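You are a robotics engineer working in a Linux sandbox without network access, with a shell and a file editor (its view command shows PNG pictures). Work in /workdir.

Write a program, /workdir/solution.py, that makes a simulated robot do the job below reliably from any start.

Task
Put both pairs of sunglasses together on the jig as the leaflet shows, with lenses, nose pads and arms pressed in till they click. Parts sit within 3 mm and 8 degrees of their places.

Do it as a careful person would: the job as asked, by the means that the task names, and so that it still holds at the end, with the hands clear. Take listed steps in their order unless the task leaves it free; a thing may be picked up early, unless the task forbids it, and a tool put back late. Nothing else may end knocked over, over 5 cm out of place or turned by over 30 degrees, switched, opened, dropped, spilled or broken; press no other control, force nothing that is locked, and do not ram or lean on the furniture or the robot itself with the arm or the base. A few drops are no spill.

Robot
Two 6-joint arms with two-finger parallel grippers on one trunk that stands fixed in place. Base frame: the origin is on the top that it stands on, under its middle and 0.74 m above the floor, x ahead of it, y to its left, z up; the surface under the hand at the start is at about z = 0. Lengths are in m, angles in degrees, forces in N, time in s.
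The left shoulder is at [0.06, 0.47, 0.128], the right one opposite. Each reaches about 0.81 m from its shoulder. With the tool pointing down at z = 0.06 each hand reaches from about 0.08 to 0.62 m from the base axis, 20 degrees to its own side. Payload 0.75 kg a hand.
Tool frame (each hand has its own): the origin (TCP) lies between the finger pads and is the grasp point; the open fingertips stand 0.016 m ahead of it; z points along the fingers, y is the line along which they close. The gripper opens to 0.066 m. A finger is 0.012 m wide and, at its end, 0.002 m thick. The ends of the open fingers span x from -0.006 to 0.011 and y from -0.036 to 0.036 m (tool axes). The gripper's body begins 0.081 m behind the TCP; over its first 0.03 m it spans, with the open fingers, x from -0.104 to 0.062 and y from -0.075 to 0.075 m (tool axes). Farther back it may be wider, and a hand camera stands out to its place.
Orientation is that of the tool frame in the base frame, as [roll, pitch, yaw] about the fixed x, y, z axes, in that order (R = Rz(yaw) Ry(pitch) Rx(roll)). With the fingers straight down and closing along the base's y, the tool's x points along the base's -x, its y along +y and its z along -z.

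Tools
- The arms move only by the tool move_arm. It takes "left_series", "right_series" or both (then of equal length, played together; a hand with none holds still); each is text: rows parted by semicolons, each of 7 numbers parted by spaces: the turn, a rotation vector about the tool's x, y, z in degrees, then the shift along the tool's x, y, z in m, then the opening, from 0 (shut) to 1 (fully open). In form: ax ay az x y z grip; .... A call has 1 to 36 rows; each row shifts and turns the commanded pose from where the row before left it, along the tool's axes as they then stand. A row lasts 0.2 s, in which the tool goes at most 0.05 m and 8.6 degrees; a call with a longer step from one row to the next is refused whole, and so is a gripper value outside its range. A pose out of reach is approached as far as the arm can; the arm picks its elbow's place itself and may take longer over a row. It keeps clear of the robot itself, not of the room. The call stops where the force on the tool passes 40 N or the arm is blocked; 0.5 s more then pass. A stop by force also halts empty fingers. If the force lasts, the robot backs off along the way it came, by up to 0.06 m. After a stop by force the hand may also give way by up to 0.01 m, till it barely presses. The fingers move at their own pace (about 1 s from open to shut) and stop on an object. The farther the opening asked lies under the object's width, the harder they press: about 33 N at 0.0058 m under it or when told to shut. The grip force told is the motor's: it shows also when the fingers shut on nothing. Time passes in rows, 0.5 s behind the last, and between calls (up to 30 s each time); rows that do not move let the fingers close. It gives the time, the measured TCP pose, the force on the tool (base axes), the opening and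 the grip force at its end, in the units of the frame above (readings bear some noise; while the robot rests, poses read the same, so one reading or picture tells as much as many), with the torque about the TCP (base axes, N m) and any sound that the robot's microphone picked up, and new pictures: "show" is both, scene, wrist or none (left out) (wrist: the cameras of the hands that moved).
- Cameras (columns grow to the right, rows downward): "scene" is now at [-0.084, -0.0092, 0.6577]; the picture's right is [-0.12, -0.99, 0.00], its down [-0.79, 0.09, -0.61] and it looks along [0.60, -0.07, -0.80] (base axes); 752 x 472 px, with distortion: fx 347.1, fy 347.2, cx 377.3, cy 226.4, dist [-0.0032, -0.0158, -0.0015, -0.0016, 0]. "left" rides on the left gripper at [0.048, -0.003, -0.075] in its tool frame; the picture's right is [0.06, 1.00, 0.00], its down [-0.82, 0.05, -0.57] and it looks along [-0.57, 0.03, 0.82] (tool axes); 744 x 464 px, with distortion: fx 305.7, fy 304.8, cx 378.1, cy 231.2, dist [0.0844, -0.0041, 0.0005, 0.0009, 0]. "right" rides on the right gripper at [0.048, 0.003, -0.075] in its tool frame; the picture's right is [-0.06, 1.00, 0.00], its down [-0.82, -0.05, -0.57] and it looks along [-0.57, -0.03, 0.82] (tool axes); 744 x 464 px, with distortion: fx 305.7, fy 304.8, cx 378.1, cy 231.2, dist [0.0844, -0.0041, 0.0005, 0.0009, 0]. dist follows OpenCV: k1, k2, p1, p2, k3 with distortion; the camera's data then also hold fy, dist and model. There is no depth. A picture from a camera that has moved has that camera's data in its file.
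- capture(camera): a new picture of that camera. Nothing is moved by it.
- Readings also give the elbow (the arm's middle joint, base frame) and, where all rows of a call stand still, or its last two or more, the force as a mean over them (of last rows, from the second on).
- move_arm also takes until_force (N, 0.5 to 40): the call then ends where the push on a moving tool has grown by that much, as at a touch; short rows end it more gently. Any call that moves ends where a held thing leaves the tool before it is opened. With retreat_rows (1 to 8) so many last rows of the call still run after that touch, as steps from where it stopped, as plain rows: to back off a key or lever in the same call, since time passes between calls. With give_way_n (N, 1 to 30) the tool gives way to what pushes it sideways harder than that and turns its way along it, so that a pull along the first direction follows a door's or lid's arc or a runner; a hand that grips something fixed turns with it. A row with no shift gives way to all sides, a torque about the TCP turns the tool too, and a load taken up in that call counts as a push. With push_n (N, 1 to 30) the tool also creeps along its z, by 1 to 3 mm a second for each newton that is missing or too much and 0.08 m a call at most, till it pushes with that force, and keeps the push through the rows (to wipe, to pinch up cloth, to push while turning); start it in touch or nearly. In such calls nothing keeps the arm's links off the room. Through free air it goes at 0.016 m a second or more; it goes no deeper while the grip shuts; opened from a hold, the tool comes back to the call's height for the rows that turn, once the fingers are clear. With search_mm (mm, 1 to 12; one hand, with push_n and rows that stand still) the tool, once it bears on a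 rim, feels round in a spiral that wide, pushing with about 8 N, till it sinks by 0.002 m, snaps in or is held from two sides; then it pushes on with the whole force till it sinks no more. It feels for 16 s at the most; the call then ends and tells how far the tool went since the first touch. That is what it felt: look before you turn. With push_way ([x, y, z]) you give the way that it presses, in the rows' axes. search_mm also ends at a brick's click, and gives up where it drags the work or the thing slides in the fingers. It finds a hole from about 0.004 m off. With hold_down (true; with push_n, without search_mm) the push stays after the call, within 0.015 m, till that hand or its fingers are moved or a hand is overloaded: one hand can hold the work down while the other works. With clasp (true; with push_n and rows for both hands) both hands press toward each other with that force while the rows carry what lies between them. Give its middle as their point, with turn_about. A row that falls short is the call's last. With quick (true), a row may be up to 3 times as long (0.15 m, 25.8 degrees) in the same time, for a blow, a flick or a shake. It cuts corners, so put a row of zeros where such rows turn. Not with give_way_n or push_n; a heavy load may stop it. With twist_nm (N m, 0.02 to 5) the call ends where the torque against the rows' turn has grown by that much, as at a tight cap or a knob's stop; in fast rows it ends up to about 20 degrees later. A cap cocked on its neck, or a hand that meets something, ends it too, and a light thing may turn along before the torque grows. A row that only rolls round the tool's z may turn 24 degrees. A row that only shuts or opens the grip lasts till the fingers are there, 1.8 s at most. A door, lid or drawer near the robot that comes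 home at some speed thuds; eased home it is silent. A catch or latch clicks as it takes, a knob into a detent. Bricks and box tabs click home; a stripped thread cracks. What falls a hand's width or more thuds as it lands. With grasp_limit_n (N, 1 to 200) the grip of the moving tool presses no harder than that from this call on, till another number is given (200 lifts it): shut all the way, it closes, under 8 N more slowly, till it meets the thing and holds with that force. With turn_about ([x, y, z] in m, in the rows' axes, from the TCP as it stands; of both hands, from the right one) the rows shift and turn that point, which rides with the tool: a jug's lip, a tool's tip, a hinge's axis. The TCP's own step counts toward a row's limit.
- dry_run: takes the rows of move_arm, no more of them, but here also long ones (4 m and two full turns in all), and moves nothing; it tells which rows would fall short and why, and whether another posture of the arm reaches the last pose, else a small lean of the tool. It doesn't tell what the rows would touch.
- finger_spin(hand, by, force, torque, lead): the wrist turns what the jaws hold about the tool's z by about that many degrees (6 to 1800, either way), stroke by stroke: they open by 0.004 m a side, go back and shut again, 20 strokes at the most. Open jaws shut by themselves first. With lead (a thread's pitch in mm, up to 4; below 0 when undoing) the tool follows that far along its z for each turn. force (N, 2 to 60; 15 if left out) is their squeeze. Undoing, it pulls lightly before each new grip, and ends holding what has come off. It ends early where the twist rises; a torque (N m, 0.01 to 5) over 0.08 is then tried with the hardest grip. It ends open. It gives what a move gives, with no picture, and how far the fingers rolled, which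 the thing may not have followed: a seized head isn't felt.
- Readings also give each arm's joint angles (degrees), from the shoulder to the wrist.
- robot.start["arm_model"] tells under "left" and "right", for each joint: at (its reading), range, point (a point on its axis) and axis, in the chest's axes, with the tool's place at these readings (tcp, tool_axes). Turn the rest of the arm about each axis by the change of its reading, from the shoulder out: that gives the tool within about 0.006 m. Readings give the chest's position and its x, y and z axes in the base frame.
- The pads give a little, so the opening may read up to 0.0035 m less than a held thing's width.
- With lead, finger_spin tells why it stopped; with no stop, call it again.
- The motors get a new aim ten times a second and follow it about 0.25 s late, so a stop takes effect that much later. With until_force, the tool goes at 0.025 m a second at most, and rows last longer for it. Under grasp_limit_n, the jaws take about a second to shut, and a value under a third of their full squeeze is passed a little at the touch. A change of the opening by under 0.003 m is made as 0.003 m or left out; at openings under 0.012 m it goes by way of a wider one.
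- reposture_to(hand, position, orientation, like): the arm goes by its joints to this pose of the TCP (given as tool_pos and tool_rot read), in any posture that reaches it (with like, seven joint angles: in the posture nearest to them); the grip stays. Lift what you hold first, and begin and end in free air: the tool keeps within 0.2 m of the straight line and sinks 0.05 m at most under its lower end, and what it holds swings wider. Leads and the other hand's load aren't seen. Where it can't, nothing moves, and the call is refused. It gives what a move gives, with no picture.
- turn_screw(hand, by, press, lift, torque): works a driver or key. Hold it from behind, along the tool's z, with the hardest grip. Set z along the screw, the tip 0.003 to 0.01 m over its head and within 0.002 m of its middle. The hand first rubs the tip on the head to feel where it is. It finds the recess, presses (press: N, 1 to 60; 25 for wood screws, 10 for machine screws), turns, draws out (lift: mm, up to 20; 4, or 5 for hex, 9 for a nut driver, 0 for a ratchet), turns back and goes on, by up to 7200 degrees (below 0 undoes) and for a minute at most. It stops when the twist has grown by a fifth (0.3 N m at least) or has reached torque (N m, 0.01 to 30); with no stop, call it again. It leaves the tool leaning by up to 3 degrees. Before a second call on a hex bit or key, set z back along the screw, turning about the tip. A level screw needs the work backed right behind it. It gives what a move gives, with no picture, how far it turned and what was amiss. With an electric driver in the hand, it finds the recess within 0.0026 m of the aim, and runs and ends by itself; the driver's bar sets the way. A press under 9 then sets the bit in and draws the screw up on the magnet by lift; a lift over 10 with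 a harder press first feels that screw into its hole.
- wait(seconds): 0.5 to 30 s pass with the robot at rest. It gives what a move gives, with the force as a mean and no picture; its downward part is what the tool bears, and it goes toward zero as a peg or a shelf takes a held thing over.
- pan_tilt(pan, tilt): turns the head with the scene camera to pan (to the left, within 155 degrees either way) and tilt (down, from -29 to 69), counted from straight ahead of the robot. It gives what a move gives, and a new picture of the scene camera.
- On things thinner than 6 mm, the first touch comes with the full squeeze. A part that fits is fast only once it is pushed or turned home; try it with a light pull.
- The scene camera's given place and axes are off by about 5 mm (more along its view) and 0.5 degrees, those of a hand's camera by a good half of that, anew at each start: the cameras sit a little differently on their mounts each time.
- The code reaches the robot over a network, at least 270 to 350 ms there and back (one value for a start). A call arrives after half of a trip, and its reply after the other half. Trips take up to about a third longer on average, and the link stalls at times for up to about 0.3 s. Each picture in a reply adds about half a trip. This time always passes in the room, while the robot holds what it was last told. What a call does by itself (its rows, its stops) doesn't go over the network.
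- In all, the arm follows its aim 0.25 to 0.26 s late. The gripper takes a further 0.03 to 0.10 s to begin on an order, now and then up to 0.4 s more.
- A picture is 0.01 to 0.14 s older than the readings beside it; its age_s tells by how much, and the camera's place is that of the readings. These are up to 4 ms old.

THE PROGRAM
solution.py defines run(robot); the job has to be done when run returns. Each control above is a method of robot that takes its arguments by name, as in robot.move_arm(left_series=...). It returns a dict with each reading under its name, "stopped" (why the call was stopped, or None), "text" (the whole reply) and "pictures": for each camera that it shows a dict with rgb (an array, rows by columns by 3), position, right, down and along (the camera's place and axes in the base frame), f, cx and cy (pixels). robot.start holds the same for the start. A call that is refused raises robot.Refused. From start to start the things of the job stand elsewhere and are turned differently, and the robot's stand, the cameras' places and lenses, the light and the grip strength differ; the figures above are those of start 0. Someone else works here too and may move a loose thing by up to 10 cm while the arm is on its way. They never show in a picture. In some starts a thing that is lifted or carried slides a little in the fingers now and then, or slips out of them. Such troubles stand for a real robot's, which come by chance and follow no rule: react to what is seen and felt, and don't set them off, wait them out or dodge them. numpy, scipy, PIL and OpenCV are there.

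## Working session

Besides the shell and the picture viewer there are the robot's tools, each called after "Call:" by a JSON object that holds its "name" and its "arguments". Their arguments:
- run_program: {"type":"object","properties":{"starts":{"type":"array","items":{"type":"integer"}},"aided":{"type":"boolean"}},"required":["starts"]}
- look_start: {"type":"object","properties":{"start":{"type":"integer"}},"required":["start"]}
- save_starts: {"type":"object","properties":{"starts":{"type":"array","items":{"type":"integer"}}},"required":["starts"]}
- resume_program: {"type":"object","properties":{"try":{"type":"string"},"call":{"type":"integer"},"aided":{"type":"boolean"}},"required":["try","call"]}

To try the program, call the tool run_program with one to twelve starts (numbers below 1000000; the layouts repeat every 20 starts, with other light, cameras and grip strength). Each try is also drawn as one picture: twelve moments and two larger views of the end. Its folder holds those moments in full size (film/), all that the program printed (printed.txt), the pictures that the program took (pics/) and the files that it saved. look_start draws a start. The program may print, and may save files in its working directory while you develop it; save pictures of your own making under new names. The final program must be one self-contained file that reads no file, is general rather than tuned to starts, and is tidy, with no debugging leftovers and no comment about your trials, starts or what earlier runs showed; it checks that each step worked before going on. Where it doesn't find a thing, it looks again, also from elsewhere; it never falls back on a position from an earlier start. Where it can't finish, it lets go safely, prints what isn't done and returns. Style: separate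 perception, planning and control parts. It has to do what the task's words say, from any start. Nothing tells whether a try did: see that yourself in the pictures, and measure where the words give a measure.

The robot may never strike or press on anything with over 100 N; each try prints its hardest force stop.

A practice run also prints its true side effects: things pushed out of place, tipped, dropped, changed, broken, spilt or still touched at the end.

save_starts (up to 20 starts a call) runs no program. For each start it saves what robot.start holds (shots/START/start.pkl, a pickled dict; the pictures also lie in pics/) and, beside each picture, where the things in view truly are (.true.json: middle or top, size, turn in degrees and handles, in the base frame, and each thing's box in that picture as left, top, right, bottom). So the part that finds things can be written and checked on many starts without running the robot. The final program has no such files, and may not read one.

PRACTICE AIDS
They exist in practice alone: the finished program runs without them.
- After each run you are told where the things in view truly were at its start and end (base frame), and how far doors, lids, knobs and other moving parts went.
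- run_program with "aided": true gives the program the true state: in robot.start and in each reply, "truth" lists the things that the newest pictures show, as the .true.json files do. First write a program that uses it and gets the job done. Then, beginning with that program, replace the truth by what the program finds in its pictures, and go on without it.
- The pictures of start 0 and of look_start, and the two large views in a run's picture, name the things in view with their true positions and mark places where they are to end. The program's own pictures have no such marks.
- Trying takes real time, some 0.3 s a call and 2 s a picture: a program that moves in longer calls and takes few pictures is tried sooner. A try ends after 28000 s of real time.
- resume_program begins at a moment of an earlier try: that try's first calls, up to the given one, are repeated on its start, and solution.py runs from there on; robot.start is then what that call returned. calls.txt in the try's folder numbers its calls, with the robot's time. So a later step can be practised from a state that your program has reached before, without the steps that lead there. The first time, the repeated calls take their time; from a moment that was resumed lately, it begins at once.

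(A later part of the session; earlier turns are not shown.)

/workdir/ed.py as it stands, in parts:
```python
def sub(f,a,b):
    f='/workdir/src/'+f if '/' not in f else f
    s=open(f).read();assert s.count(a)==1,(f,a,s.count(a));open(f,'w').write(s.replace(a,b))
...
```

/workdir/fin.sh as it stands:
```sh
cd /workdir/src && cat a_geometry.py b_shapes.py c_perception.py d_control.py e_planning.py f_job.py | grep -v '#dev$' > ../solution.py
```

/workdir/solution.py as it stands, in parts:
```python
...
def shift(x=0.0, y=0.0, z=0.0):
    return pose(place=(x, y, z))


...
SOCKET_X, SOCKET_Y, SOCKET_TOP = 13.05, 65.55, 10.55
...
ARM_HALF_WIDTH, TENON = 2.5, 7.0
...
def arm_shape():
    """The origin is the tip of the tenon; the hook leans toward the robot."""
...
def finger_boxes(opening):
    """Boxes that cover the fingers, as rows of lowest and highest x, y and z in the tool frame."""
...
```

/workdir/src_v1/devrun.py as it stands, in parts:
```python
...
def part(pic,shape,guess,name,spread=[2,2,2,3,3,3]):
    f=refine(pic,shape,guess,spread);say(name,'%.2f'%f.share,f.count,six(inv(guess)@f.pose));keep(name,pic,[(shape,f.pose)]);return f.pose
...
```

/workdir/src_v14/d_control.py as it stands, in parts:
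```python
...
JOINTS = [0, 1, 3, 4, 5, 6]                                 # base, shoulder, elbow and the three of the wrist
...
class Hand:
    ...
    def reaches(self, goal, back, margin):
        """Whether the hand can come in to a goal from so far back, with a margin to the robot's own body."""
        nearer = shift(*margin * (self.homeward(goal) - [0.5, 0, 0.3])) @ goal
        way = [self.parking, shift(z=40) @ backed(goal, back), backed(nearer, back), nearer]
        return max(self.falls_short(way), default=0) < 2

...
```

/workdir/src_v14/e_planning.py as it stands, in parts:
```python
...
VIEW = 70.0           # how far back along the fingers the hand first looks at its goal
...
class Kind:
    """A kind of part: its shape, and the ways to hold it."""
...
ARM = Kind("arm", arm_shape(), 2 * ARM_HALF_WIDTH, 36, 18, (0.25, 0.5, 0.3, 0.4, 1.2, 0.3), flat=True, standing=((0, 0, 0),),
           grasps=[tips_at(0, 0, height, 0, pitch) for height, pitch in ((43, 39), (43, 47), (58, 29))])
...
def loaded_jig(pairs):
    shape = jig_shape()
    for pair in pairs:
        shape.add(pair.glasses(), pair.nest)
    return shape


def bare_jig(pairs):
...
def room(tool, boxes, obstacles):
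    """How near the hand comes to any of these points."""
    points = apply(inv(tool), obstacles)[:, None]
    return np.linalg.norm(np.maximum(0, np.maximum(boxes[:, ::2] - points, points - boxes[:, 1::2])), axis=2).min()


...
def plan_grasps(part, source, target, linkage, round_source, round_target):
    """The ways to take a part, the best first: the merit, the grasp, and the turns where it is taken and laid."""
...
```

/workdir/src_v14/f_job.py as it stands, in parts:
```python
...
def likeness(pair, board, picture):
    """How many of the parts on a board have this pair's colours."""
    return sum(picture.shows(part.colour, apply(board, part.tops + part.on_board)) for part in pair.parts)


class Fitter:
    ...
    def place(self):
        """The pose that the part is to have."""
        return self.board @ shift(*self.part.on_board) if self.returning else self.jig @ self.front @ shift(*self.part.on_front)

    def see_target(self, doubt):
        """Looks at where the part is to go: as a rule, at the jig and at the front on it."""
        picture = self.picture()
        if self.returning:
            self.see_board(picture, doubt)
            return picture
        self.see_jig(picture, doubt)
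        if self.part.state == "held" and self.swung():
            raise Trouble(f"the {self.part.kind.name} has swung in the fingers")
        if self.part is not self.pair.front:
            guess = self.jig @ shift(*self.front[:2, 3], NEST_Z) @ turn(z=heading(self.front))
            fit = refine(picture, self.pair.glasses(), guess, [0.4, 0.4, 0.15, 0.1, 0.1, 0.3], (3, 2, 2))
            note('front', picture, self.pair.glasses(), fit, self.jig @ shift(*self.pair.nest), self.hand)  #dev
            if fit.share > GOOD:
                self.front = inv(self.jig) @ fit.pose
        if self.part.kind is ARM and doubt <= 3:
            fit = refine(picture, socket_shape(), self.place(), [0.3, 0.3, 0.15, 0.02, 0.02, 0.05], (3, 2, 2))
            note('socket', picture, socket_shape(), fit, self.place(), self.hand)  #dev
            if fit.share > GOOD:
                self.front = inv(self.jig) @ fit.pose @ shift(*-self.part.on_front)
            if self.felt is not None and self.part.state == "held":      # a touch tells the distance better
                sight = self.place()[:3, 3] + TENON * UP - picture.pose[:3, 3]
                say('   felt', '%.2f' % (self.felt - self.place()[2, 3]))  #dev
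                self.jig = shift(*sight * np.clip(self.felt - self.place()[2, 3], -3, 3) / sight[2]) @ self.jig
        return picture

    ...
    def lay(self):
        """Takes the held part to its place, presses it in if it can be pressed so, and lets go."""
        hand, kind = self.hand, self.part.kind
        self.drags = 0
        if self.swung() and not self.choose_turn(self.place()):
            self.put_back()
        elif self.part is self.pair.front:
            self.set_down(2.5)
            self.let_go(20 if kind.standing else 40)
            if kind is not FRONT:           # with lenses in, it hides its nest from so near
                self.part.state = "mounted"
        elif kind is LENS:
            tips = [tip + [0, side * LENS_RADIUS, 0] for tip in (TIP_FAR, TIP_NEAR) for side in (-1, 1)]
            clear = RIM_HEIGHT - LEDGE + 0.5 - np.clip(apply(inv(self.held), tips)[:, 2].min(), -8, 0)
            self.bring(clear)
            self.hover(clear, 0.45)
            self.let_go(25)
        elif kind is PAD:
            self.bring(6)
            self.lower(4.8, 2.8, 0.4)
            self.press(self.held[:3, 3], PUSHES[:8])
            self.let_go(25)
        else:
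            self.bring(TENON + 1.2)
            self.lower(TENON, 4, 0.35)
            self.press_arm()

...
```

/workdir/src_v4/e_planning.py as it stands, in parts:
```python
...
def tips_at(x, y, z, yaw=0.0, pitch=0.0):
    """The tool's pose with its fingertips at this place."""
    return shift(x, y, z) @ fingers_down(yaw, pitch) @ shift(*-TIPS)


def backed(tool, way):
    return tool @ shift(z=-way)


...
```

View /workdir/runs/059_start272/film.png

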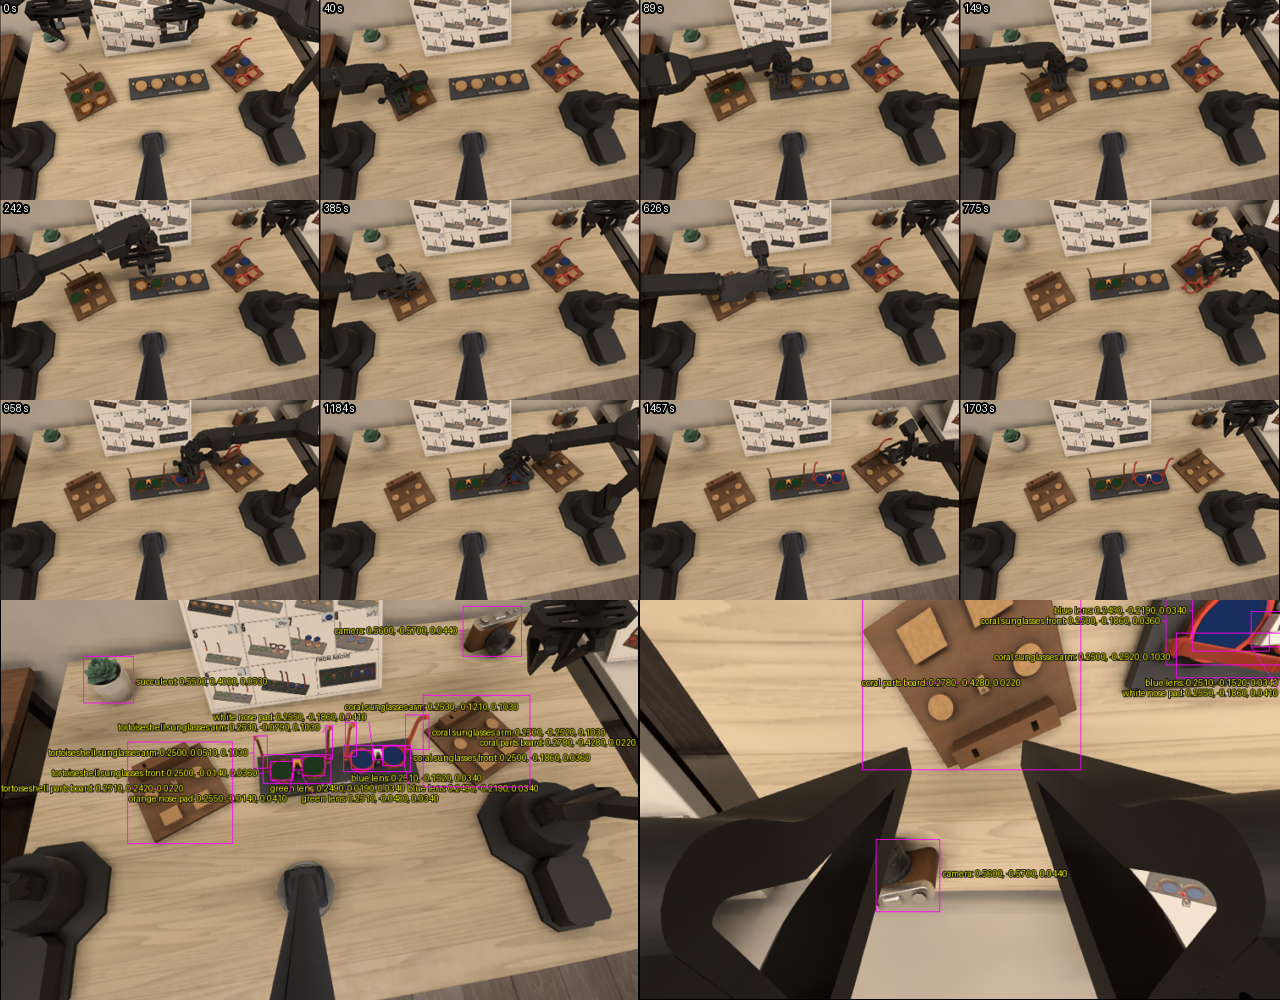

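```bash
cd /workdir; sh fin.sh; awk 'length>125{print FILENAME": "FNR": "length}' solution.py | wc -l; awk 'length>130{print FNR": "$0}' solution.py; grep -n 'say(\|note(\|trace(\|#dev\|open(\|truth\|VERBOSE' solution.py; python - <<'EOF'
import ast,re,collections
src=open('/workdir/solution.py').read();t=ast.parse(src)
names=collections.Counter(re.findall(r'[A-Za-z_]\w*',src))
print([n for n,c in names.items() if c==1 and any((isinstance(x,(ast.FunctionDef,ast.ClassDef)) and x.name==n) or (isinstance(x,ast.Name) and x.id==n and isinstance(x.ctx,ast.Store)) or (isinstance(x,ast.Attribute) and x.attr==n and isinstance(x.ctx,ast.Store)) for x in ast.walk(t))])
for f in ast.walk(t):
    if isinstance(f,ast.FunctionDef):
        st={x.id for x in ast.walk(f) if isinstance(x,ast.Name) and isinstance(x.ctx,ast.Store)}|{a.arg for a in f.args.args}
        ld={x.id for x in ast.walk(f) if isinstance(x,ast.Name) and isinstance(x.ctx,ast.Load)}
        u=st-ld-{'_','self'}
        if u: print(f.name,u)
EOF
wc -l solution.py
```

```text
8
1077:         return min((opening - ARM.width) / 2, *(room(backed(tool, way), finger_boxes(opening), obstacles) for way in range(0, 81, 20)))
1853:     faults += [f"a {pair.name} {part.kind.name} is not fitted" for pair in pairs for part in pair.parts if part.state != "mounted"]
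[]
scan {'score'}
lay {'hand'}
1855 solution.py
```

```bash
cd /workdir; awk 'length>124{print FNR": "length": "$0}' solution.py; grep -n 'raise Hopeless\|print(' solution.py
```

```text
625: 130: CREEP = np.array([0.025, 0.08])                             # the share of its lead that a stuck shoulder or elbow creeps a second
643: 126:         self.at, self.ranges, axes, points = (np.array(model[key], float)[JOINTS] for key in ("at", "range", "axis", "point"))
931: 125: ARM = Kind("arm", arm_shape(), 2 * ARM_HALF_WIDTH, 36, 18, (0.25, 0.5, 0.3, 0.4, 1.2, 0.3), flat=True, standing=((0, 0, 0),),
969: 129:             kind = dataclasses.replace(ARM, name=kind.name, shape=kind.shape, play=kind.play, gripped_at=SOCKET_Y, standing=arms,
1077: 135:         return min((opening - ARM.width) / 2, *(room(backed(tool, way), finger_boxes(opening), obstacles) for way in range(0, 81, 20)))
1316: 128:         return self.board @ shift(*self.part.on_board) if self.returning else self.jig @ self.front @ shift(*self.part.on_front)
1586: 130:         plans = [(worth, plan) for worth, plan in plan_grasps(part, where, self.place(), hand.linkage, round_source, round_target)
1589: 125:             if hand.reaches(where @ taken @ grasp, VIEW, margin) and hand.reaches(self.place() @ laid @ grasp, VIEW, margin):
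1820: 125:         """Fits these parts in their order. One that cannot be fitted is left out, but without the front there is no pair."""
1846: 127:         sides = max(((0, 1), (1, 0)), key=lambda sides: sum(likeness(pair, *boards[side]) for pair, side in zip(pairs, sides)))
1853: 131:     faults += [f"a {pair.name} {part.kind.name} is not fitted" for pair in pairs for part in pair.parts if part.state != "mounted"]
1188:    raise Hopeless(f"the {name} is nowhere to be seen")
1567:                raise Hopeless(f"the {part.kind.name} is nowhere to be seen")
1591:        raise Hopeless(f"the {part.kind.name} cannot be reached")
1753:                raise Hopeless(f"the {part.kind.name} cannot be laid down")
1791:        raise Hopeless(f"the {self.part.kind.name} could not be fitted")
1817:        raise Hopeless(f"the {self.hand.side} hand cannot be got out of the way")
1825:                print(f"The {self.pair.name} pair: {reason}.")
1855:    print("Not done: " + "; ".join(faults) + "." if faults else "Both pairs are put together.")
```

```bash
cd /workdir; PYTHONPATH=/workdir python - <<'EOF'
from ed import *
sub('d_control.py','''CREEP = np.array([0.025, 0.08])                             # the share of its lead that a stuck shoulder or elbow creeps a second''',
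'''CREEP = np.array([0.025, 0.08])                             # the share of its lead that shoulder or elbow creeps a second''')
sub('d_control.py','''        self.at, self.ranges, axes, points = (np.array(model[key], float)[JOINTS] for key in ("at", "range", "axis", "point"))
''','''        self.at, self.ranges, axes, points = (np.array(model[key], float)[JOINTS]
                                              for key in ("at", "range", "axis", "point"))
''')
sub('e_planning.py','''ARM = Kind("arm", arm_shape(), 2 * ARM_HALF_WIDTH, 36, 18, (0.25, 0.5, 0.3, 0.4, 1.2, 0.3), flat=True, standing=((0, 0, 0),),
           grasps=[tips_at(0, 0, height, 0, pitch) for height, pitch in ((43, 39), (43, 47), (58, 29))])''',
'''ARM = Kind("arm", arm_shape(), 2 * ARM_HALF_WIDTH, 36, 18, (0.25, 0.5, 0.3, 0.4, 1.2, 0.3), flat=True,
           grasps=[tips_at(0, 0, height, 0, pitch) for height, pitch in ((43, 39), (43, 47), (58, 29))],
           standing=((0, 0, 0),))''')
sub('e_planning.py','''play=kind.play, gripped_at=SOCKET_Y, standing=arms,
                                       grasps=[shift(*arms[0]) @ grasp for grasp in ARM.grasps])''','''play=kind.play, gripped_at=SOCKET_Y,
                                       grasps=[shift(*arms[0]) @ grasp for grasp in ARM.grasps], standing=arms)''')
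sub('e_planning.py','''        return min((opening - ARM.width) / 2, *(room(backed(tool, way), finger_boxes(opening), obstacles) for way in range(0, 81, 20)))
''','''        beside = min(room(backed(tool, way), finger_boxes(opening), obstacles) for way in range(0, 81, 20))
        return min((opening - ARM.width) / 2, beside)
''')
sub('f_job.py','''        return self.board @ shift(*self.part.on_board) if self.returning else self.jig @ self.front @ shift(*self.part.on_front)
''','''        if self.returning:
            return self.board @ shift(*self.part.on_board)
        return self.jig @ self.front @ shift(*self.part.on_front)
''')
sub('f_job.py','''        plans = [(worth, plan) for worth, plan in plan_grasps(part, where, self.place(), hand.linkage, round_source, round_target)
                 if not any(np.allclose(plan, barred) for barred in self.barred)]
''','''        plans = plan_grasps(part, where, self.place(), hand.linkage, round_source, round_target)
        plans = [(worth, plan) for worth, plan in plans if not any(np.allclose(plan, barred) for barred in self.barred)]
''')
sub('f_job.py','''            if hand.reaches(where @ taken @ grasp, VIEW, margin) and hand.reaches(self.place() @ laid @ grasp, VIEW, margin):
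''','''            if all(hand.reaches(place @ grasp, VIEW, margin) for place in (where @ taken, self.place() @ laid)):
''')
sub('f_job.py','''"""Fits these parts in their order. One that cannot be fitted is left out, but without the front there is no pair."""''',
'''"""Fits these parts in their order. One that cannot be fitted is left out, but the front is needed to go on."""''')
sub('f_job.py','''        sides = max(((0, 1), (1, 0)), key=lambda sides: sum(likeness(pair, *boards[side]) for pair, side in zip(pairs, sides)))
''','''        sides = max(((0, 1), (1, 0)),
                    key=lambda sides: sum(likeness(pair, *boards[side]) for pair, side in zip(pairs, sides)))
''')
sub('f_job.py','''    faults += [f"a {pair.name} {part.kind.name} is not fitted" for pair in pairs for part in pair.parts if part.state != "mounted"]
    faults += [f"the {pair.name} pair was not seen to sit in its nest" for pair in pairs if not pair.seated]
''','''    for pair in pairs:
        faults += [f"a {pair.name} {part.kind.name} is not fitted" for part in pair.parts if part.state != "mounted"]
        if not pair.seated:
            faults.append(f"the {pair.name} pair was not seen to sit in its nest")
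''')
sub('f_job.py','''        hand, kind = self.hand, self.part.kind
        self.drags = 0
''','''        kind, self.drags = self.part.kind, 0
''')
EOF
sh fin.sh; awk 'length>124{print FNR": "length": "$0}' solution.py; sed -n '/def lay(self)/,/def press_arm/p' solution.py; for k in 3 12; do python mock.py $k | tail -2; done; grep -n -i 'trial\|earlier run\|start [0-9]\|layout\|practice' solution.py
```

```text
    def lay(self):
        """Takes the held part to its place, presses it in if it can be pressed so, and lets go."""
        kind, self.drags = self.part.kind, 0
        if self.swung() and not self.choose_turn(self.place()):
            self.put_back()
        elif self.part is self.pair.front:
            self.set_down(2.5)
            self.let_go(20 if kind.standing else 40)
            if kind is not FRONT:           # with lenses in, it hides its nest from so near
                self.part.state = "mounted"
        elif kind is LENS:
            tips = [tip + [0, side * LENS_RADIUS, 0] for tip in (TIP_FAR, TIP_NEAR) for side in (-1, 1)]
            clear = RIM_HEIGHT - LEDGE + 0.5 - np.clip(apply(inv(self.held), tips)[:, 2].min(), -8, 0)
            self.bring(clear)
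            self.hover(clear, 0.45)
            self.let_go(25)
        elif kind is PAD:
            self.bring(6)
            self.lower(4.8, 2.8, 0.4)
            self.press(self.held[:3, 3], PUSHES[:8])
            self.let_go(25)
        else:
            self.bring(TENON + 1.2)
            self.lower(TENON, 4, 0.35)
            self.press_arm()

    def press_arm(self):
Both pairs are put together.
calls 441 time 856
Both pairs are put together.
calls 446 time 846
```

Call:
{"name": "run_program", "arguments": {"starts": [280,281,282,283,284,285,286,287,288,289,290,291]}}

```text
start 280: the program ran to its end; ended at 1645 s after 791 calls; force stops 0; side effects: none; picture: runs/060_start280/film.png
truly, at the start (base frame, m): tortoiseshell sunglasses front middle [0.232, 0.282, 0.026], turned -88.0 degrees; coral sunglasses front middle [0.239, -0.307, 0.026], turned -98.0 degrees; green lens middle [0.293, 0.334, 0.023], turned -88.0 degrees; green lens middle [0.297, 0.234, 0.023], turned -88.0 degrees; orange nose pad middle [0.294, 0.284, 0.025], turned -88.0 degrees; tortoiseshell sunglasses arm middle [0.338, 0.32, 0.08], turned -88.0 degrees; tortoiseshell sunglasses arm middle [0.34, 0.25, 0.08], turned -88.0 degrees; blue lens middle [0.308, -0.267, 0.023], turned -98.0 degrees; blue lens middle [0.294, -0.366, 0.023], turned -98.0 degrees; white nose pad middle [0.301, -0.316, 0.025], turned -98.0 degrees; coral sunglasses arm middle [0.35, -0.288, 0.08], turned -98.0 degrees; sunglasses jig middle [0.35, 0.0, 0.018], turned -90.0 degrees; leaflet middle [0.556, -0.084, 0.133], turned -85.0 degrees; tortoiseshell parts board middle [0.287, 0.283, 0.022], turned -88.0 degrees; coral parts board middle [0.293, -0.315, 0.022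], turned -98.0 degrees; succulent middle [0.65, 0.5, 0.053], turned -75.0 degrees
truly, at the end (base frame, m): tortoiseshell sunglasses front middle [0.35, 0.086, 0.036], turned -91.0 degrees; coral sunglasses front middle [0.35, -0.086, 0.036], turned -90.0 degrees; green lens middle [0.351, 0.119, 0.034], turned 76.0 degrees; green lens middle [0.35, 0.052, 0.034], turned 102.0 degrees; orange nose pad middle [0.356, 0.085, 0.041], turned -91.0 degrees; tortoiseshell sunglasses arm middle [0.353, 0.151, 0.103], turned -90.0 degrees; tortoiseshell sunglasses arm middle [0.35, 0.02, 0.103], turned -90.0 degrees; blue lens middle [0.35, -0.053, 0.034], turned 60.0 degrees; blue lens middle [0.35, -0.12, 0.034], turned 132.0 degrees; white nose pad middle [0.355, -0.086, 0.041], turned -89.0 degrees; coral sunglasses arm middle [0.351, -0.021, 0.103], turned -89.0 degrees; coral sunglasses arm middle [0.351, -0.152, 0.103], turned -89.0 degrees; coral parts board middle [0.292, -0.317, 0.022], turned -99.0 degrees; tortoiseshell parts board middle [0.286, 0.284, 0.022], turned -88.0 degrees; succulent middle [0.65, 0.5, 0.053], turned -75.0 degrees
Both pairs are put together.

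start 281: the program ran to its end; ended at 1503 s after 712 calls; force stops 0; side effects: none; picture: runs/060_start281/film.png
truly, at the start (base frame, m): tortoiseshell sunglasses front middle [0.191, 0.323, 0.026], turned -90.0 degrees; coral sunglasses front middle [0.206, -0.249, 0.026], turned -102.0 degrees; green lens middle [0.253, 0.374, 0.023], turned -90.0 degrees; green lens middle [0.254, 0.274, 0.023], turned -90.0 degrees; orange nose pad middle [0.253, 0.324, 0.025], turned -90.0 degrees; tortoiseshell sunglasses arm middle [0.298, 0.359, 0.08], turned -90.0 degrees; tortoiseshell sunglasses arm middle [0.298, 0.289, 0.08], turned -90.0 degrees; blue lens middle [0.278, -0.213, 0.023], turned -102.0 degrees; blue lens middle [0.257, -0.311, 0.023], turned -102.0 degrees; white nose pad middle [0.267, -0.262, 0.025], turned -102.0 degrees; coral sunglasses arm middle [0.318, -0.237, 0.08], turned -102.0 degrees; coral sunglasses arm middle [0.303, -0.306, 0.08], turned -102.0 degrees; sunglasses jig middle [0.35, 0.05, 0.018], turned -90.0 degrees; tortoiseshell parts board middle [0.246, 0.324, 0.022], turned -90.0 degrees; coral parts board middle [0.26, -0.26, 0.022], turned -102.0 degrees; leaflet middle [0.604, -0.072, 0.133], turned -102.0 degrees
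truly, at the end (base frame, m): tortoiseshell sunglasses front middle [0.35, 0.135, 0.036], turned -89.0 degrees; coral sunglasses front middle [0.35, -0.036, 0.036], turned -90.0 degrees; green lens middle [0.349, 0.169, 0.034], turned 79.0 degrees; green lens middle [0.351, 0.102, 0.034], turned 103.0 degrees; orange nose pad middle [0.355, 0.135, 0.041], turned -89.0 degrees; tortoiseshell sunglasses arm middle [0.35, 0.201, 0.103], turned -89.0 degrees; tortoiseshell sunglasses arm middle [0.353, 0.07, 0.103], turned -90.0 degrees; blue lens middle [0.35, -0.003, 0.034], turned 78.0 degrees; blue lens middle [0.35, -0.07, 0.034], turned 133.0 degrees; white nose pad middle [0.356, -0.036, 0.041], turned -89.0 degrees; coral sunglasses arm middle [0.352, 0.029, 0.103], turned -89.0 degrees; coral sunglasses arm middle [0.352, -0.102, 0.103], turned -89.0 degrees; tortoiseshell parts board middle [0.245, 0.328, 0.022], turned -87.0 degrees; coral parts board middle [0.259, -0.262, 0.022], turned -103.0 degrees
Both pairs are put together.

start 282: the program ran to its end; ended at 1419 s after 696 calls; force stops 0; side effects: none; picture: runs/060_start282/film.png
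truly, at the start (base frame, m): tortoiseshell sunglasses front middle [0.277, 0.3, 0.026], turned -93.0 degrees; coral sunglasses front middle [0.244, -0.307, 0.026], turned -97.0 degrees; green lens middle [0.343, 0.346, 0.023], turned -93.0 degrees; green lens middle [0.337, 0.246, 0.023], turned -93.0 degrees; orange nose pad middle [0.339, 0.296, 0.025], turned -93.0 degrees; tortoiseshell sunglasses arm middle [0.386, 0.328, 0.08], turned -93.0 degrees; tortoiseshell sunglasses arm middle [0.382, 0.258, 0.08], turned -93.0 degrees; blue lens middle [0.313, -0.266, 0.023], turned -97.0 degrees; blue lens middle [0.3, -0.365, 0.023], turned -97.0 degrees; white nose pad middle [0.306, -0.315, 0.025], turned -97.0 degrees; coral sunglasses arm middle [0.355, -0.286, 0.08], turned -97.0 degrees; coral sunglasses arm middle [0.346, -0.356, 0.08], turned -97.0 degrees; sunglasses jig middle [0.35, 0.0, 0.018], turned -90.0 degrees; tortoiseshell parts board middle [0.332, 0.297, 0.022], turned -93.0 degrees; leaflet middle [0.559, 0.036, 0.133], turned -90.0 degrees; coral parts board middle [0.299, -0.314, 0.022], turned -97.0 degrees
truly, at the end (base frame, m): tortoiseshell sunglasses front middle [0.349, 0.085, 0.036], turned -90.0 degrees; coral sunglasses front middle [0.35, -0.085, 0.036], turned -89.0 degrees; green lens middle [0.349, 0.119, 0.034], turned 78.0 degrees; green lens middle [0.349, 0.052, 0.034], turned 103.0 degrees; orange nose pad middle [0.355, 0.085, 0.041], turned -90.0 degrees; tortoiseshell sunglasses arm middle [0.351, 0.151, 0.103], turned -91.0 degrees; tortoiseshell sunglasses arm middle [0.351, 0.02, 0.103], turned -90.0 degrees; blue lens middle [0.349, -0.051, 0.034], turned 79.0 degrees; blue lens middle [0.35, -0.118, 0.034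], turned 133.0 degrees; white nose pad middle [0.355, -0.085, 0.041], turned -88.0 degrees; coral sunglasses arm middle [0.35, -0.02, 0.103], turned -88.0 degrees; coral sunglasses arm middle [0.352, -0.151, 0.103], turned -89.0 degrees; coral parts board middle [0.297, -0.313, 0.022], turned -97.0 degrees; tortoiseshell parts board middle [0.333, 0.297, 0.022], turned -93.0 degrees; succulent middle [0.65, 0.5, 0.053], turned -75.0 degrees
Both pairs are put together.

start 283: the program ran to its end; ended at 1554 s after 780 calls; force stops 0; side effects: none; picture: runs/060_start283/film.png
truly, at the start (base frame, m): tortoiseshell sunglasses front middle [0.264, 0.32, 0.026], turned -66.0 degrees; coral sunglasses front middle [0.194, -0.351, 0.026], turned -60.0 degrees; green lens middle [0.301, 0.392, 0.023], turned -66.0 degrees; green lens middle [0.342, 0.301, 0.023], turned -66.0 degrees; orange nose pad middle [0.321, 0.346, 0.025], turned -66.0 degrees; tortoiseshell sunglasses arm middle [0.347, 0.396, 0.08], turned -66.0 degrees; tortoiseshell sunglasses arm middle [0.376, 0.332, 0.08], turned -66.0 degrees; blue lens middle [0.224, -0.276, 0.023], turned -60.0 degrees; blue lens middle [0.274, -0.363, 0.023], turned -60.0 degrees; white nose pad middle [0.248, -0.32, 0.025], turned -60.0 degrees; coral sunglasses arm middle [0.27, -0.267, 0.08], turned -60.0 degrees; coral sunglasses arm middle [0.304, -0.328, 0.08], turned -60.0 degrees; tortoiseshell parts board middle [0.314, 0.343, 0.022], turned -66.0 degrees; camera middle [0.66, -0.47, 0.044], turned -75.0 degrees; succulent middle [0.65, 0.5, 0.053], turned -75.0 degrees; coral parts board middle [0.242, -0.324, 0.022], turned -60.0 degrees
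truly, at the end (base frame, m): tortoiseshell sunglasses front middle [0.35, 0.085, 0.036], turned -91.0 degrees; coral sunglasses front middle [0.35, -0.085, 0.036], turned -89.0 degrees; green lens middle [0.351, 0.119, 0.034], turned 86.0 degrees; green lens middle [0.349, 0.052, 0.034], turned 100.0 degrees; orange nose pad middle [0.355, 0.085, 0.041], turned -90.0 degrees; tortoiseshell sunglasses arm middle [0.353, 0.15, 0.103], turned -89.0 degrees; tortoiseshell sunglasses arm middle [0.35, 0.02, 0.103], turned -90.0 degrees; blue lens middle [0.349, -0.052, 0.034], turned 79.0 degrees; blue lens middle [0.35, -0.119, 0.034], turned 134.0 degrees; white nose pad middle [0.355, -0.085, 0.041], turned -89.0 degrees; coral sunglasses arm middle [0.35, -0.02, 0.103], turned -89.0 degrees; coral sunglasses arm middle [0.352, -0.151, 0.103], turned -88.0 degrees; tortoiseshell parts board middle [0.313, 0.342, 0.022], turned -66.0 degrees; coral parts board middle [0.24, -0.324, 0.022], turned -59.0 degrees; succulent middle [0.65, 0.5, 0.053], turned -75.0 degrees
Both pairs are put together.

start 284: the program ran to its end; ended at 1550 s after 763 calls; force stops 0; side effects: none; picture: runs/060_start284/film.png
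truly, at the start (base frame, m): tortoiseshell sunglasses front middle [0.104, 0.225, 0.026], turned -89.0 degrees; coral sunglasses front middle [0.258, -0.427, 0.026], turned -86.0 degrees; green lens middle [0.166, 0.276, 0.023], turned -89.0 degrees; green lens middle [0.167, 0.176, 0.023], turned -89.0 degrees; orange nose pad middle [0.166, 0.226, 0.025], turned -89.0 degrees; tortoiseshell sunglasses arm middle [0.21, 0.261, 0.08], turned -89.0 degrees; tortoiseshell sunglasses arm middle [0.211, 0.191, 0.08], turned -89.0 degrees; blue lens middle [0.317, -0.373, 0.023], turned -86.0 degrees; blue lens middle [0.325, -0.472, 0.023], turned -86.0 degrees; white nose pad middle [0.32, -0.422, 0.025], turned -86.0 degrees; coral sunglasses arm middle [0.362, -0.384, 0.08], turned -86.0 degrees; coral sunglasses arm middle [0.367, -0.454, 0.08], turned -86.0 degrees; leaflet middle [0.469, -0.03, 0.133], turned -78.0 degrees; sunglasses jig middle [0.2, -0.1, 0.018], turned -90.0 degrees; tortoiseshell parts board middle [0.159, 0.226, 0.022], turned -89.0 degrees; succulent middle [0.5, 0.4, 0.053], turned -75.0 degrees
truly, at the end (base frame, m): tortoiseshell sunglasses front middle [0.2, -0.014, 0.036], turned -89.0 degrees; coral sunglasses front middle [0.2, -0.185, 0.036], turned -91.0 degrees; green lens middle [0.199, 0.019, 0.034], turned 79.0 degrees; green lens middle [0.2, -0.048, 0.034], turned 103.0 degrees; orange nose pad middle [0.205, -0.014, 0.041], turned -89.0 degrees; tortoiseshell sunglasses arm middle [0.201, 0.051, 0.103], turned -89.0 degrees; tortoiseshell sunglasses arm middle [0.202, -0.08, 0.103], turned -89.0 degrees; blue lens middle [0.201, -0.152, 0.034], turned 77.0 degrees; blue lens middle [0.199, -0.219, 0.034], turned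 131.0 degrees; white nose pad middle [0.205, -0.186, 0.041], turned -91.0 degrees; coral sunglasses arm middle [0.203, -0.12, 0.103], turned -90.0 degrees; coral sunglasses arm middle [0.2, -0.252, 0.103], turned -88.0 degrees; coral parts board middle [0.311, -0.424, 0.022], turned -86.0 degrees; succulent middle [0.5, 0.4, 0.053], turned -75.0 degrees; tortoiseshell parts board middle [0.157, 0.226, 0.022], turned -88.0 degrees; camera middle [0.51, -0.57, 0.044], turned -75.0 degrees
Both pairs are put together.

start 285: the program ran to its end; ended at 1426 s after 709 calls; force stops 0; side effects: none; picture: runs/060_start285/film.png
truly, at the start (base frame, m): tortoiseshell sunglasses front middle [0.311, 0.253, 0.026], turned -72.0 degrees; coral sunglasses front middle [0.21, -0.344, 0.026], turned -99.0 degrees; green lens middle [0.355, 0.321, 0.023], turned -72.0 degrees; green lens middle [0.386, 0.226, 0.023], turned -72.0 degrees; orange nose pad middle [0.37, 0.273, 0.025], turned -72.0 degrees; tortoiseshell sunglasses arm middle [0.402, 0.32, 0.08], turned -72.0 degrees; tortoiseshell sunglasses arm middle [0.424, 0.254, 0.08], turned -72.0 degrees; blue lens middle [0.28, -0.304, 0.023], turned -99.0 degrees; blue lens middle [0.264, -0.403, 0.023], turned -99.0 degrees; white nose pad middle [0.271, -0.354, 0.025], turned -99.0 degrees; coral sunglasses arm middle [0.321, -0.326, 0.08], turned -99.0 degrees; coral sunglasses arm middle [0.31, -0.395, 0.08], turned -99.0 degrees; sunglasses jig middle [0.35, -0.05, 0.018], turned -90.0 degrees; tortoiseshell parts board middle [0.363, 0.271, 0.022], turned -72.0 degrees; leaflet middle [0.596, -0.147, 0.133], turned -93.0 degrees; coral parts board middle [0.264, -0.352, 0.022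], turned -99.0 degrees
truly, at the end (base frame, m): tortoiseshell sunglasses front middle [0.35, 0.036, 0.036], turned -90.0 degrees; coral sunglasses front middle [0.35, -0.136, 0.036], turned -90.0 degrees; green lens middle [0.35, 0.07, 0.034], turned 77.0 degrees; green lens middle [0.35, 0.003, 0.034], turned 102.0 degrees; orange nose pad middle [0.355, 0.036, 0.041], turned -91.0 degrees; tortoiseshell sunglasses arm middle [0.352, 0.102, 0.103], turned -92.0 degrees; tortoiseshell sunglasses arm middle [0.351, -0.029, 0.103], turned -91.0 degrees; blue lens middle [0.35, -0.103, 0.034], turned 78.0 degrees; blue lens middle [0.35, -0.17, 0.034], turned 133.0 degrees; white nose pad middle [0.356, -0.136, 0.041], turned -90.0 degrees; coral sunglasses arm middle [0.352, -0.071, 0.103], turned -89.0 degrees; coral sunglasses arm middle [0.352, -0.202, 0.103], turned -88.0 degrees; coral parts board middle [0.263, -0.355, 0.022], turned -100.0 degrees; tortoiseshell parts board middle [0.362, 0.274, 0.022], turned -70.0 degrees; succulent middle [0.65, 0.45, 0.053], turned -75.0 degrees
Both pairs are put together.

start 286: the program ran to its end; ended at 1379 s after 660 calls; force stops 0; side effects: none; picture: runs/060_start286/film.png
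truly, at the start (base frame, m): tortoiseshell sunglasses front middle [0.31, 0.257, 0.026], turned -98.0 degrees; coral sunglasses front middle [0.321, -0.46, 0.026], turned -66.0 degrees; green lens middle [0.38, 0.297, 0.023], turned -98.0 degrees; green lens middle [0.365, 0.198, 0.023], turned -98.0 degrees; orange nose pad middle [0.372, 0.248, 0.025], turned -98.0 degrees; tortoiseshell sunglasses arm middle [0.421, 0.276, 0.08], turned -98.0 degrees; tortoiseshell sunglasses arm middle [0.411, 0.207, 0.08], turned -98.0 degrees; blue lens middle [0.358, -0.388, 0.023], turned -66.0 degrees; blue lens middle [0.399, -0.48, 0.023], turned -66.0 degrees; white nose pad middle [0.378, -0.434, 0.025], turned -66.0 degrees; coral sunglasses arm middle [0.405, -0.384, 0.08], turned -66.0 degrees; coral sunglasses arm middle [0.433, -0.448, 0.08], turned -66.0 degrees; sunglasses jig middle [0.35, -0.1, 0.018], turned -90.0 degrees; tortoiseshell parts board middle [0.365, 0.249, 0.022], turned -98.0 degrees; leaflet middle [0.635, 0.02, 0.133], turned -84.0 degrees; coral parts board middle [0.372, -0.437, 0.022], turned -66.0 degrees
truly, at the end (base frame, m): tortoiseshell sunglasses front middle [0.35, -0.014, 0.036], turned -91.0 degrees; coral sunglasses front middle [0.35, -0.185, 0.036], turned -92.0 degrees; green lens middle [0.35, 0.02, 0.034], turned -134.0 degrees; green lens middle [0.35, -0.047, 0.034], turned 102.0 degrees; orange nose pad middle [0.355, -0.014, 0.041], turned -90.0 degrees; tortoiseshell sunglasses arm middle [0.352, 0.051, 0.103], turned -89.0 degrees; tortoiseshell sunglasses arm middle [0.351, -0.079, 0.103], turned -92.0 degrees; blue lens middle [0.351, -0.151, 0.034], turned 75.0 degrees; blue lens middle [0.349, -0.218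, 0.034], turned 131.0 degrees; white nose pad middle [0.355, -0.185, 0.041], turned -91.0 degrees; coral sunglasses arm middle [0.353, -0.12, 0.103], turned -91.0 degrees; coral sunglasses arm middle [0.35, -0.251, 0.103], turned -90.0 degrees; coral parts board middle [0.369, -0.437, 0.022], turned -65.0 degrees; tortoiseshell parts board middle [0.365, 0.248, 0.022], turned -99.0 degrees; sunglasses jig middle [0.35, -0.1, 0.018], turned -90.0 degrees; succulent middle [0.65, 0.4, 0.053], turned -75.0 degrees
Both pairs are put together.

start 287: the program ran to its end; ended at 1508 s after 724 calls; force stops 0; side effects: none; picture: runs/060_start287/film.png
truly, at the start (base frame, m): tortoiseshell sunglasses front middle [0.177, 0.285, 0.026], turned -72.0 degrees; coral sunglasses front middle [0.22, -0.312, 0.026], turned -73.0 degrees; green lens middle [0.221, 0.352, 0.023], turned -72.0 degrees; green lens middle [0.252, 0.257, 0.023], turned -72.0 degrees; orange nose pad middle [0.236, 0.305, 0.025], turned -72.0 degrees; tortoiseshell sunglasses arm middle [0.268, 0.352, 0.08], turned -72.0 degrees; tortoiseshell sunglasses arm middle [0.289, 0.285, 0.08], turned -72.0 degrees; blue lens middle [0.265, -0.246, 0.023], turned -73.0 degrees; blue lens middle [0.295, -0.341, 0.023], turned -73.0 degrees; white nose pad middle [0.279, -0.294, 0.025], turned -73.0 degrees; coral sunglasses arm middle [0.312, -0.247, 0.08], turned -73.0 degrees; coral sunglasses arm middle [0.333, -0.314, 0.08], turned -73.0 degrees; sunglasses jig middle [0.35, 0.0, 0.018], turned -90.0 degrees; tortoiseshell parts board middle [0.229, 0.302, 0.022], turned -72.0 degrees; leaflet middle [0.633, 0.084, 0.133], turned -91.0 degrees; coral parts board middle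 [0.272, -0.296, 0.022], turned -73.0 degrees
truly, at the end (base frame, m): tortoiseshell sunglasses front middle [0.35, 0.085, 0.036], turned -91.0 degrees; coral sunglasses front middle [0.349, -0.084, 0.036], turned -90.0 degrees; green lens middle [0.35, 0.119, 0.034], turned 85.0 degrees; green lens middle [0.349, 0.052, 0.034], turned 101.0 degrees; orange nose pad middle [0.355, 0.085, 0.041], turned -91.0 degrees; tortoiseshell sunglasses arm middle [0.352, 0.151, 0.103], turned -91.0 degrees; tortoiseshell sunglasses arm middle [0.35, 0.02, 0.103], turned -92.0 degrees; blue lens middle [0.349, -0.051, 0.034], turned 77.0 degrees; blue lens middle [0.349, -0.118, 0.034], turned 132.0 degrees; white nose pad middle [0.355, -0.084, 0.041], turned -91.0 degrees; coral sunglasses arm middle [0.351, -0.019, 0.103], turned -90.0 degrees; coral sunglasses arm middle [0.35, -0.15, 0.103], turned -89.0 degrees; coral parts board middle [0.27, -0.297, 0.022], turned -73.0 degrees; tortoiseshell parts board middle [0.23, 0.307, 0.022], turned -70.0 degrees; succulent middle [0.65, 0.5, 0.053], turned -75.0 degrees
Both pairs are put together.

start 288: the program ran to its end; ended at 1485 s after 732 calls; force stops 0; side effects: none; picture: runs/060_start288/film.png
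truly, at the start (base frame, m): tortoiseshell sunglasses front middle [0.34, 0.211, 0.026], turned -52.0 degrees; coral sunglasses front middle [0.208, -0.409, 0.026], turned -97.0 degrees; green lens middle [0.359, 0.289, 0.023], turned -52.0 degrees; green lens middle [0.421, 0.211, 0.023], turned -52.0 degrees; orange nose pad middle [0.389, 0.25, 0.025], turned -52.0 degrees; tortoiseshell sunglasses arm middle [0.403, 0.305, 0.08], turned -52.0 degrees; tortoiseshell sunglasses arm middle [0.446, 0.25, 0.08], turned -52.0 degrees; blue lens middle [0.277, -0.367, 0.023], turned -97.0 degrees; blue lens middle [0.264, -0.466, 0.023], turned -97.0 degrees; white nose pad middle [0.27, -0.417, 0.025], turned -97.0 degrees; coral sunglasses arm middle [0.319, -0.387, 0.08], turned -97.0 degrees; coral sunglasses arm middle [0.31, -0.457, 0.08], turned -97.0 degrees; sunglasses jig middle [0.35, -0.1, 0.018], turned -90.0 degrees; leaflet middle [0.543, -0.132, 0.133], turned -91.0 degrees; tortoiseshell parts board middle [0.384, 0.245, 0.022], turned -52.0 degrees; coral parts board middle [0.263, -0.416, 0.022], turned -97.0 degrees
truly, at the end (base frame, m): tortoiseshell sunglasses front middle [0.35, -0.014, 0.036], turned -91.0 degrees; coral sunglasses front middle [0.35, -0.186, 0.036], turned -89.0 degrees; green lens middle [0.35, 0.019, 0.034], turned -121.0 degrees; green lens middle [0.35, -0.048, 0.034], turned 102.0 degrees; orange nose pad middle [0.355, -0.014, 0.041], turned -91.0 degrees; tortoiseshell sunglasses arm middle [0.352, 0.051, 0.103], turned -90.0 degrees; tortoiseshell sunglasses arm middle [0.351, -0.08, 0.103], turned -92.0 degrees; blue lens middle [0.35, -0.152, 0.034], turned 78.0 degrees; blue lens middle [0.351, -0.219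, 0.034], turned 132.0 degrees; white nose pad middle [0.356, -0.186, 0.041], turned -89.0 degrees; coral sunglasses arm middle [0.351, -0.12, 0.103], turned -89.0 degrees; coral sunglasses arm middle [0.353, -0.251, 0.103], turned -89.0 degrees; coral parts board middle [0.262, -0.416, 0.022], turned -98.0 degrees; tortoiseshell parts board middle [0.382, 0.246, 0.022], turned -51.0 degrees; sunglasses jig middle [0.35, -0.1, 0.018], turned -90.0 degrees; leaflet middle [0.543, -0.132, 0.133], turned -91.0 degrees
Both pairs are put together.

start 289: the program ran to its end; ended at 1305 s after 651 calls; force stops 0; side effects: none; picture: runs/060_start289/film.png
truly, at the start (base frame, m): tortoiseshell sunglasses front middle [0.132, 0.188, 0.026], turned -88.0 degrees; coral sunglasses front middle [0.27, -0.431, 0.026], turned -70.0 degrees; green lens middle [0.194, 0.24, 0.023], turned -88.0 degrees; green lens middle [0.197, 0.14, 0.023], turned -88.0 degrees; orange nose pad middle [0.195, 0.19, 0.025], turned -88.0 degrees; tortoiseshell sunglasses arm middle [0.238, 0.227, 0.08], turned -88.0 degrees; tortoiseshell sunglasses arm middle [0.241, 0.157, 0.08], turned -88.0 degrees; blue lens middle [0.312, -0.362, 0.023], turned -70.0 degrees; blue lens middle [0.347, -0.456, 0.023], turned -70.0 degrees; white nose pad middle [0.329, -0.409, 0.025], turned -70.0 degrees; coral sunglasses arm middle [0.359, -0.361, 0.08], turned -70.0 degrees; coral sunglasses arm middle [0.383, -0.427, 0.08], turned -70.0 degrees; sunglasses jig middle [0.3, -0.1, 0.018], turned -90.0 degrees; tortoiseshell parts board middle [0.187, 0.19, 0.022], turned -88.0 degrees; leaflet middle [0.588, -0.098, 0.133], turned -96.0 degrees; coral parts board middle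 [0.322, -0.412, 0.022], turned -70.0 degrees
truly, at the end (base frame, m): tortoiseshell sunglasses front middle [0.3, -0.015, 0.036], turned -89.0 degrees; coral sunglasses front middle [0.3, -0.186, 0.036], turned -91.0 degrees; green lens middle [0.299, 0.019, 0.034], turned 61.0 degrees; green lens middle [0.3, -0.048, 0.034], turned 103.0 degrees; orange nose pad middle [0.305, -0.015, 0.041], turned -89.0 degrees; tortoiseshell sunglasses arm middle [0.3, 0.051, 0.103], turned -88.0 degrees; tortoiseshell sunglasses arm middle [0.302, -0.08, 0.103], turned -90.0 degrees; blue lens middle [0.301, -0.152, 0.034], turned 77.0 degrees; blue lens middle [0.299, -0.219, 0.034], turned 131.0 degrees; white nose pad middle [0.305, -0.186, 0.041], turned -91.0 degrees; coral sunglasses arm middle [0.303, -0.12, 0.103], turned -90.0 degrees; coral sunglasses arm middle [0.3, -0.252, 0.103], turned -89.0 degrees; coral parts board middle [0.32, -0.413, 0.022], turned -70.0 degrees; tortoiseshell parts board middle [0.187, 0.191, 0.022], turned -88.0 degrees; succulent middle [0.6, 0.4, 0.053], turned -75.0 degrees; sunglasses jig middle [0.3, -0.1, 0.018], turned -90.0 degrees
Both pairs are put together.

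start 290: the program ran to its end; ended at 1387 s after 652 calls; force stops 0; side effects: none; picture: runs/060_start290/film.png
truly, at the start (base frame, m): tortoiseshell sunglasses front middle [0.334, 0.317, 0.026], turned -101.0 degrees; coral sunglasses front middle [0.232, -0.345, 0.026], turned -72.0 degrees; green lens middle [0.405, 0.354, 0.023], turned -101.0 degrees; green lens middle [0.387, 0.256, 0.023], turned -101.0 degrees; orange nose pad middle [0.395, 0.305, 0.025], turned -101.0 degrees; tortoiseshell sunglasses arm middle [0.446, 0.331, 0.08], turned -101.0 degrees; tortoiseshell sunglasses arm middle [0.433, 0.262, 0.08], turned -101.0 degrees; blue lens middle [0.277, -0.279, 0.023], turned -72.0 degrees; blue lens middle [0.308, -0.374, 0.023], turned -72.0 degrees; white nose pad middle [0.292, -0.326, 0.025], turned -72.0 degrees; coral sunglasses arm middle [0.324, -0.28, 0.08], turned -72.0 degrees; coral sunglasses arm middle [0.345, -0.346, 0.08], turned -72.0 degrees; sunglasses jig middle [0.35, 0.0, 0.018], turned -90.0 degrees; tortoiseshell parts board middle [0.388, 0.306, 0.022], turned -101.0 degrees; leaflet middle [0.63, 0.106, 0.133], turned -88.0 degrees; coral parts board middle [0.285, -0.329, 0.022], turned -72.0 degrees
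truly, at the end (base frame, m): tortoiseshell sunglasses front middle [0.351, 0.085, 0.036], turned -90.0 degrees; coral sunglasses front middle [0.35, -0.086, 0.036], turned -90.0 degrees; green lens middle [0.35, 0.119, 0.034], turned 78.0 degrees; green lens middle [0.351, 0.052, 0.034], turned 103.0 degrees; orange nose pad middle [0.356, 0.085, 0.041], turned -90.0 degrees; tortoiseshell sunglasses arm middle [0.352, 0.151, 0.103], turned -89.0 degrees; tortoiseshell sunglasses arm middle [0.353, 0.02, 0.103], turned -89.0 degrees; blue lens middle [0.35, -0.053, 0.034], turned 77.0 degrees; blue lens middle [0.35, -0.12, 0.034], turned 132.0 degrees; white nose pad middle [0.355, -0.086, 0.041], turned -90.0 degrees; coral sunglasses arm middle [0.352, -0.021, 0.103], turned -90.0 degrees; coral sunglasses arm middle [0.351, -0.152, 0.103], turned -89.0 degrees; coral parts board middle [0.284, -0.328, 0.022], turned -72.0 degrees; tortoiseshell parts board middle [0.387, 0.307, 0.022], turned -100.0 degrees; succulent middle [0.65, 0.5, 0.053], turned -75.0 degrees
Both pairs are put together.

start 291: the program ran to its end; ended at 1634 s after 771 calls; force stops 0; side effects: none; picture: runs/060_start291/film.png
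truly, at the start (base frame, m): tortoiseshell sunglasses front middle [0.31, 0.446, 0.026], turned -122.0 degrees; coral sunglasses front middle [0.173, -0.23, 0.026], turned -79.0 degrees; green lens middle [0.389, 0.455, 0.023], turned -122.0 degrees; green lens middle [0.337, 0.37, 0.023], turned -122.0 degrees; orange nose pad middle [0.363, 0.413, 0.025], turned -122.0 degrees; tortoiseshell sunglasses arm middle [0.419, 0.419, 0.08], turned -122.0 degrees; tortoiseshell sunglasses arm middle [0.382, 0.36, 0.08], turned -122.0 degrees; blue lens middle [0.225, -0.169, 0.023], turned -79.0 degrees; blue lens middle [0.245, -0.267, 0.023], turned -79.0 degrees; white nose pad middle [0.235, -0.218, 0.025], turned -79.0 degrees; coral sunglasses arm middle [0.272, -0.175, 0.08], turned -79.0 degrees; coral sunglasses arm middle [0.285, -0.243, 0.08], turned -79.0 degrees; sunglasses jig middle [0.35, 0.1, 0.018], turned -90.0 degrees; tortoiseshell parts board middle [0.356, 0.417, 0.022], turned -122.0 degrees; coral parts board middle [0.227, -0.219, 0.022], turned -79.0 degrees; leaflet middle [0.588, 0.046, 0.133], turned -106.0 degrees
truly, at the end (base frame, m): tortoiseshell sunglasses front middle [0.35, 0.186, 0.036], turned -90.0 degrees; coral sunglasses front middle [0.349, 0.016, 0.036], turned -90.0 degrees; green lens middle [0.35, 0.22, 0.034], turned 79.0 degrees; green lens middle [0.35, 0.153, 0.034], turned 102.0 degrees; orange nose pad middle [0.355, 0.186, 0.041], turned -90.0 degrees; tortoiseshell sunglasses arm middle [0.351, 0.252, 0.103], turned -90.0 degrees; tortoiseshell sunglasses arm middle [0.352, 0.121, 0.103], turned -90.0 degrees; blue lens middle [0.349, 0.049, 0.034], turned 78.0 degrees; blue lens middle [0.349, -0.018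, 0.034], turned -47.0 degrees; white nose pad middle [0.355, 0.016, 0.041], turned -90.0 degrees; coral sunglasses arm middle [0.351, 0.081, 0.103], turned -90.0 degrees; coral sunglasses arm middle [0.351, -0.05, 0.103], turned -90.0 degrees; tortoiseshell parts board middle [0.356, 0.416, 0.022], turned -122.0 degrees; coral parts board middle [0.226, -0.22, 0.022], turned -79.0 degrees; sunglasses jig middle [0.35, 0.1, 0.018], turned -90.0 degrees
Both pairs are put together.
```

```bash
cd /workdir; cp solution.py final_v1.py; ls runs/060_start280; head -c 900 runs/060_start280/calls.txt; echo; for d in runs/060_*; do echo $d snaps $(grep -c -i 'snap' $d/calls.txt) thud $(grep -c -i 'thud' $d/calls.txt) left $(grep -c 'left the tool' $d/calls.txt) stop $(grep -c -i 'stopped' $d/calls.txt) reach $(grep -c 'out of reach' $d/calls.txt); done
```

```text
calls.txt
film
film.png
pics
printed.txt
solution.py
1 1.7 s move_arm
2 2.8 s move_arm
3 4.0 s move_arm
4 7.3 s move_arm
5 8.4 s move_arm
6 9.6 s move_arm
7 10.1 s capture
8 11.8 s capture
9 14.1 s capture
10 16.3 s dry_run
11 20.3 s move_arm
12 21.6 s move_arm
13 22.7 s dry_run
14 25.6 s move_arm
15 26.8 s move_arm
16 28.5 s dry_run
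17 28.8 s dry_run
18 29.1 s dry_run
19 33.2 s move_arm
20 34.4 s move_arm
21 36.8 s move_arm
22 38.1 s move_arm
23 40.5 s move_arm
24 42.1 s move_arm
25 44.5 s move_arm
26 46.2 s move_arm
27 47.4 s move_arm
28 49.6 s move_arm
29 54.6 s move_arm
30 56.2 s move_arm
31 57.8 s move_arm
32 59.9 s move_arm
33 61.1 s move_arm
34 63.5 s move_arm
35 63.8 s dry_run
36 67.0 s move_arm
37 68.2 s move_arm
38 70.9 s move_arm
39 72.1 s move_arm
40 74.7 s move_arm
41 76.3 s move_arm
42 77.9 s move_arm
43 79.6 s move_arm
44 80.8 s move_arm
45 83.1 s move_arm
46 84.7 s move_arm
47 86.3 s move_arm
48 90.2 s move_arm
49 95.2 s mo
runs/060_start280 snaps 0 thud 0 left 0 stop 0 reach 0
runs/060_start281 snaps 0 thud 0 left 0 stop 0 reach 0
runs/060_start282 snaps 0 thud 0 left 0 stop 0 reach 0
runs/060_start283 snaps 0 thud 0 left 0 stop 0 reach 0
runs/060_start284 snaps 0 thud 0 left 0 stop 0 reach 0
runs/060_start285 snaps 0 thud 0 left 0 stop 0 reach 0
runs/060_start286 snaps 0 thud 0 left 0 stop 0 reach 0
runs/060_start287 snaps 0 thud 0 left 0 stop 0 reach 0
runs/060_start288 snaps 0 thud 0 left 0 stop 0 reach 0
runs/060_start289 snaps 0 thud 0 left 0 stop 0 reach 0
runs/060_start290 snaps 0 thud 0 left 0 stop 0 reach 0
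runs/060_start291 snaps 0 thud 0 left 0 stop 0 reach 0
```

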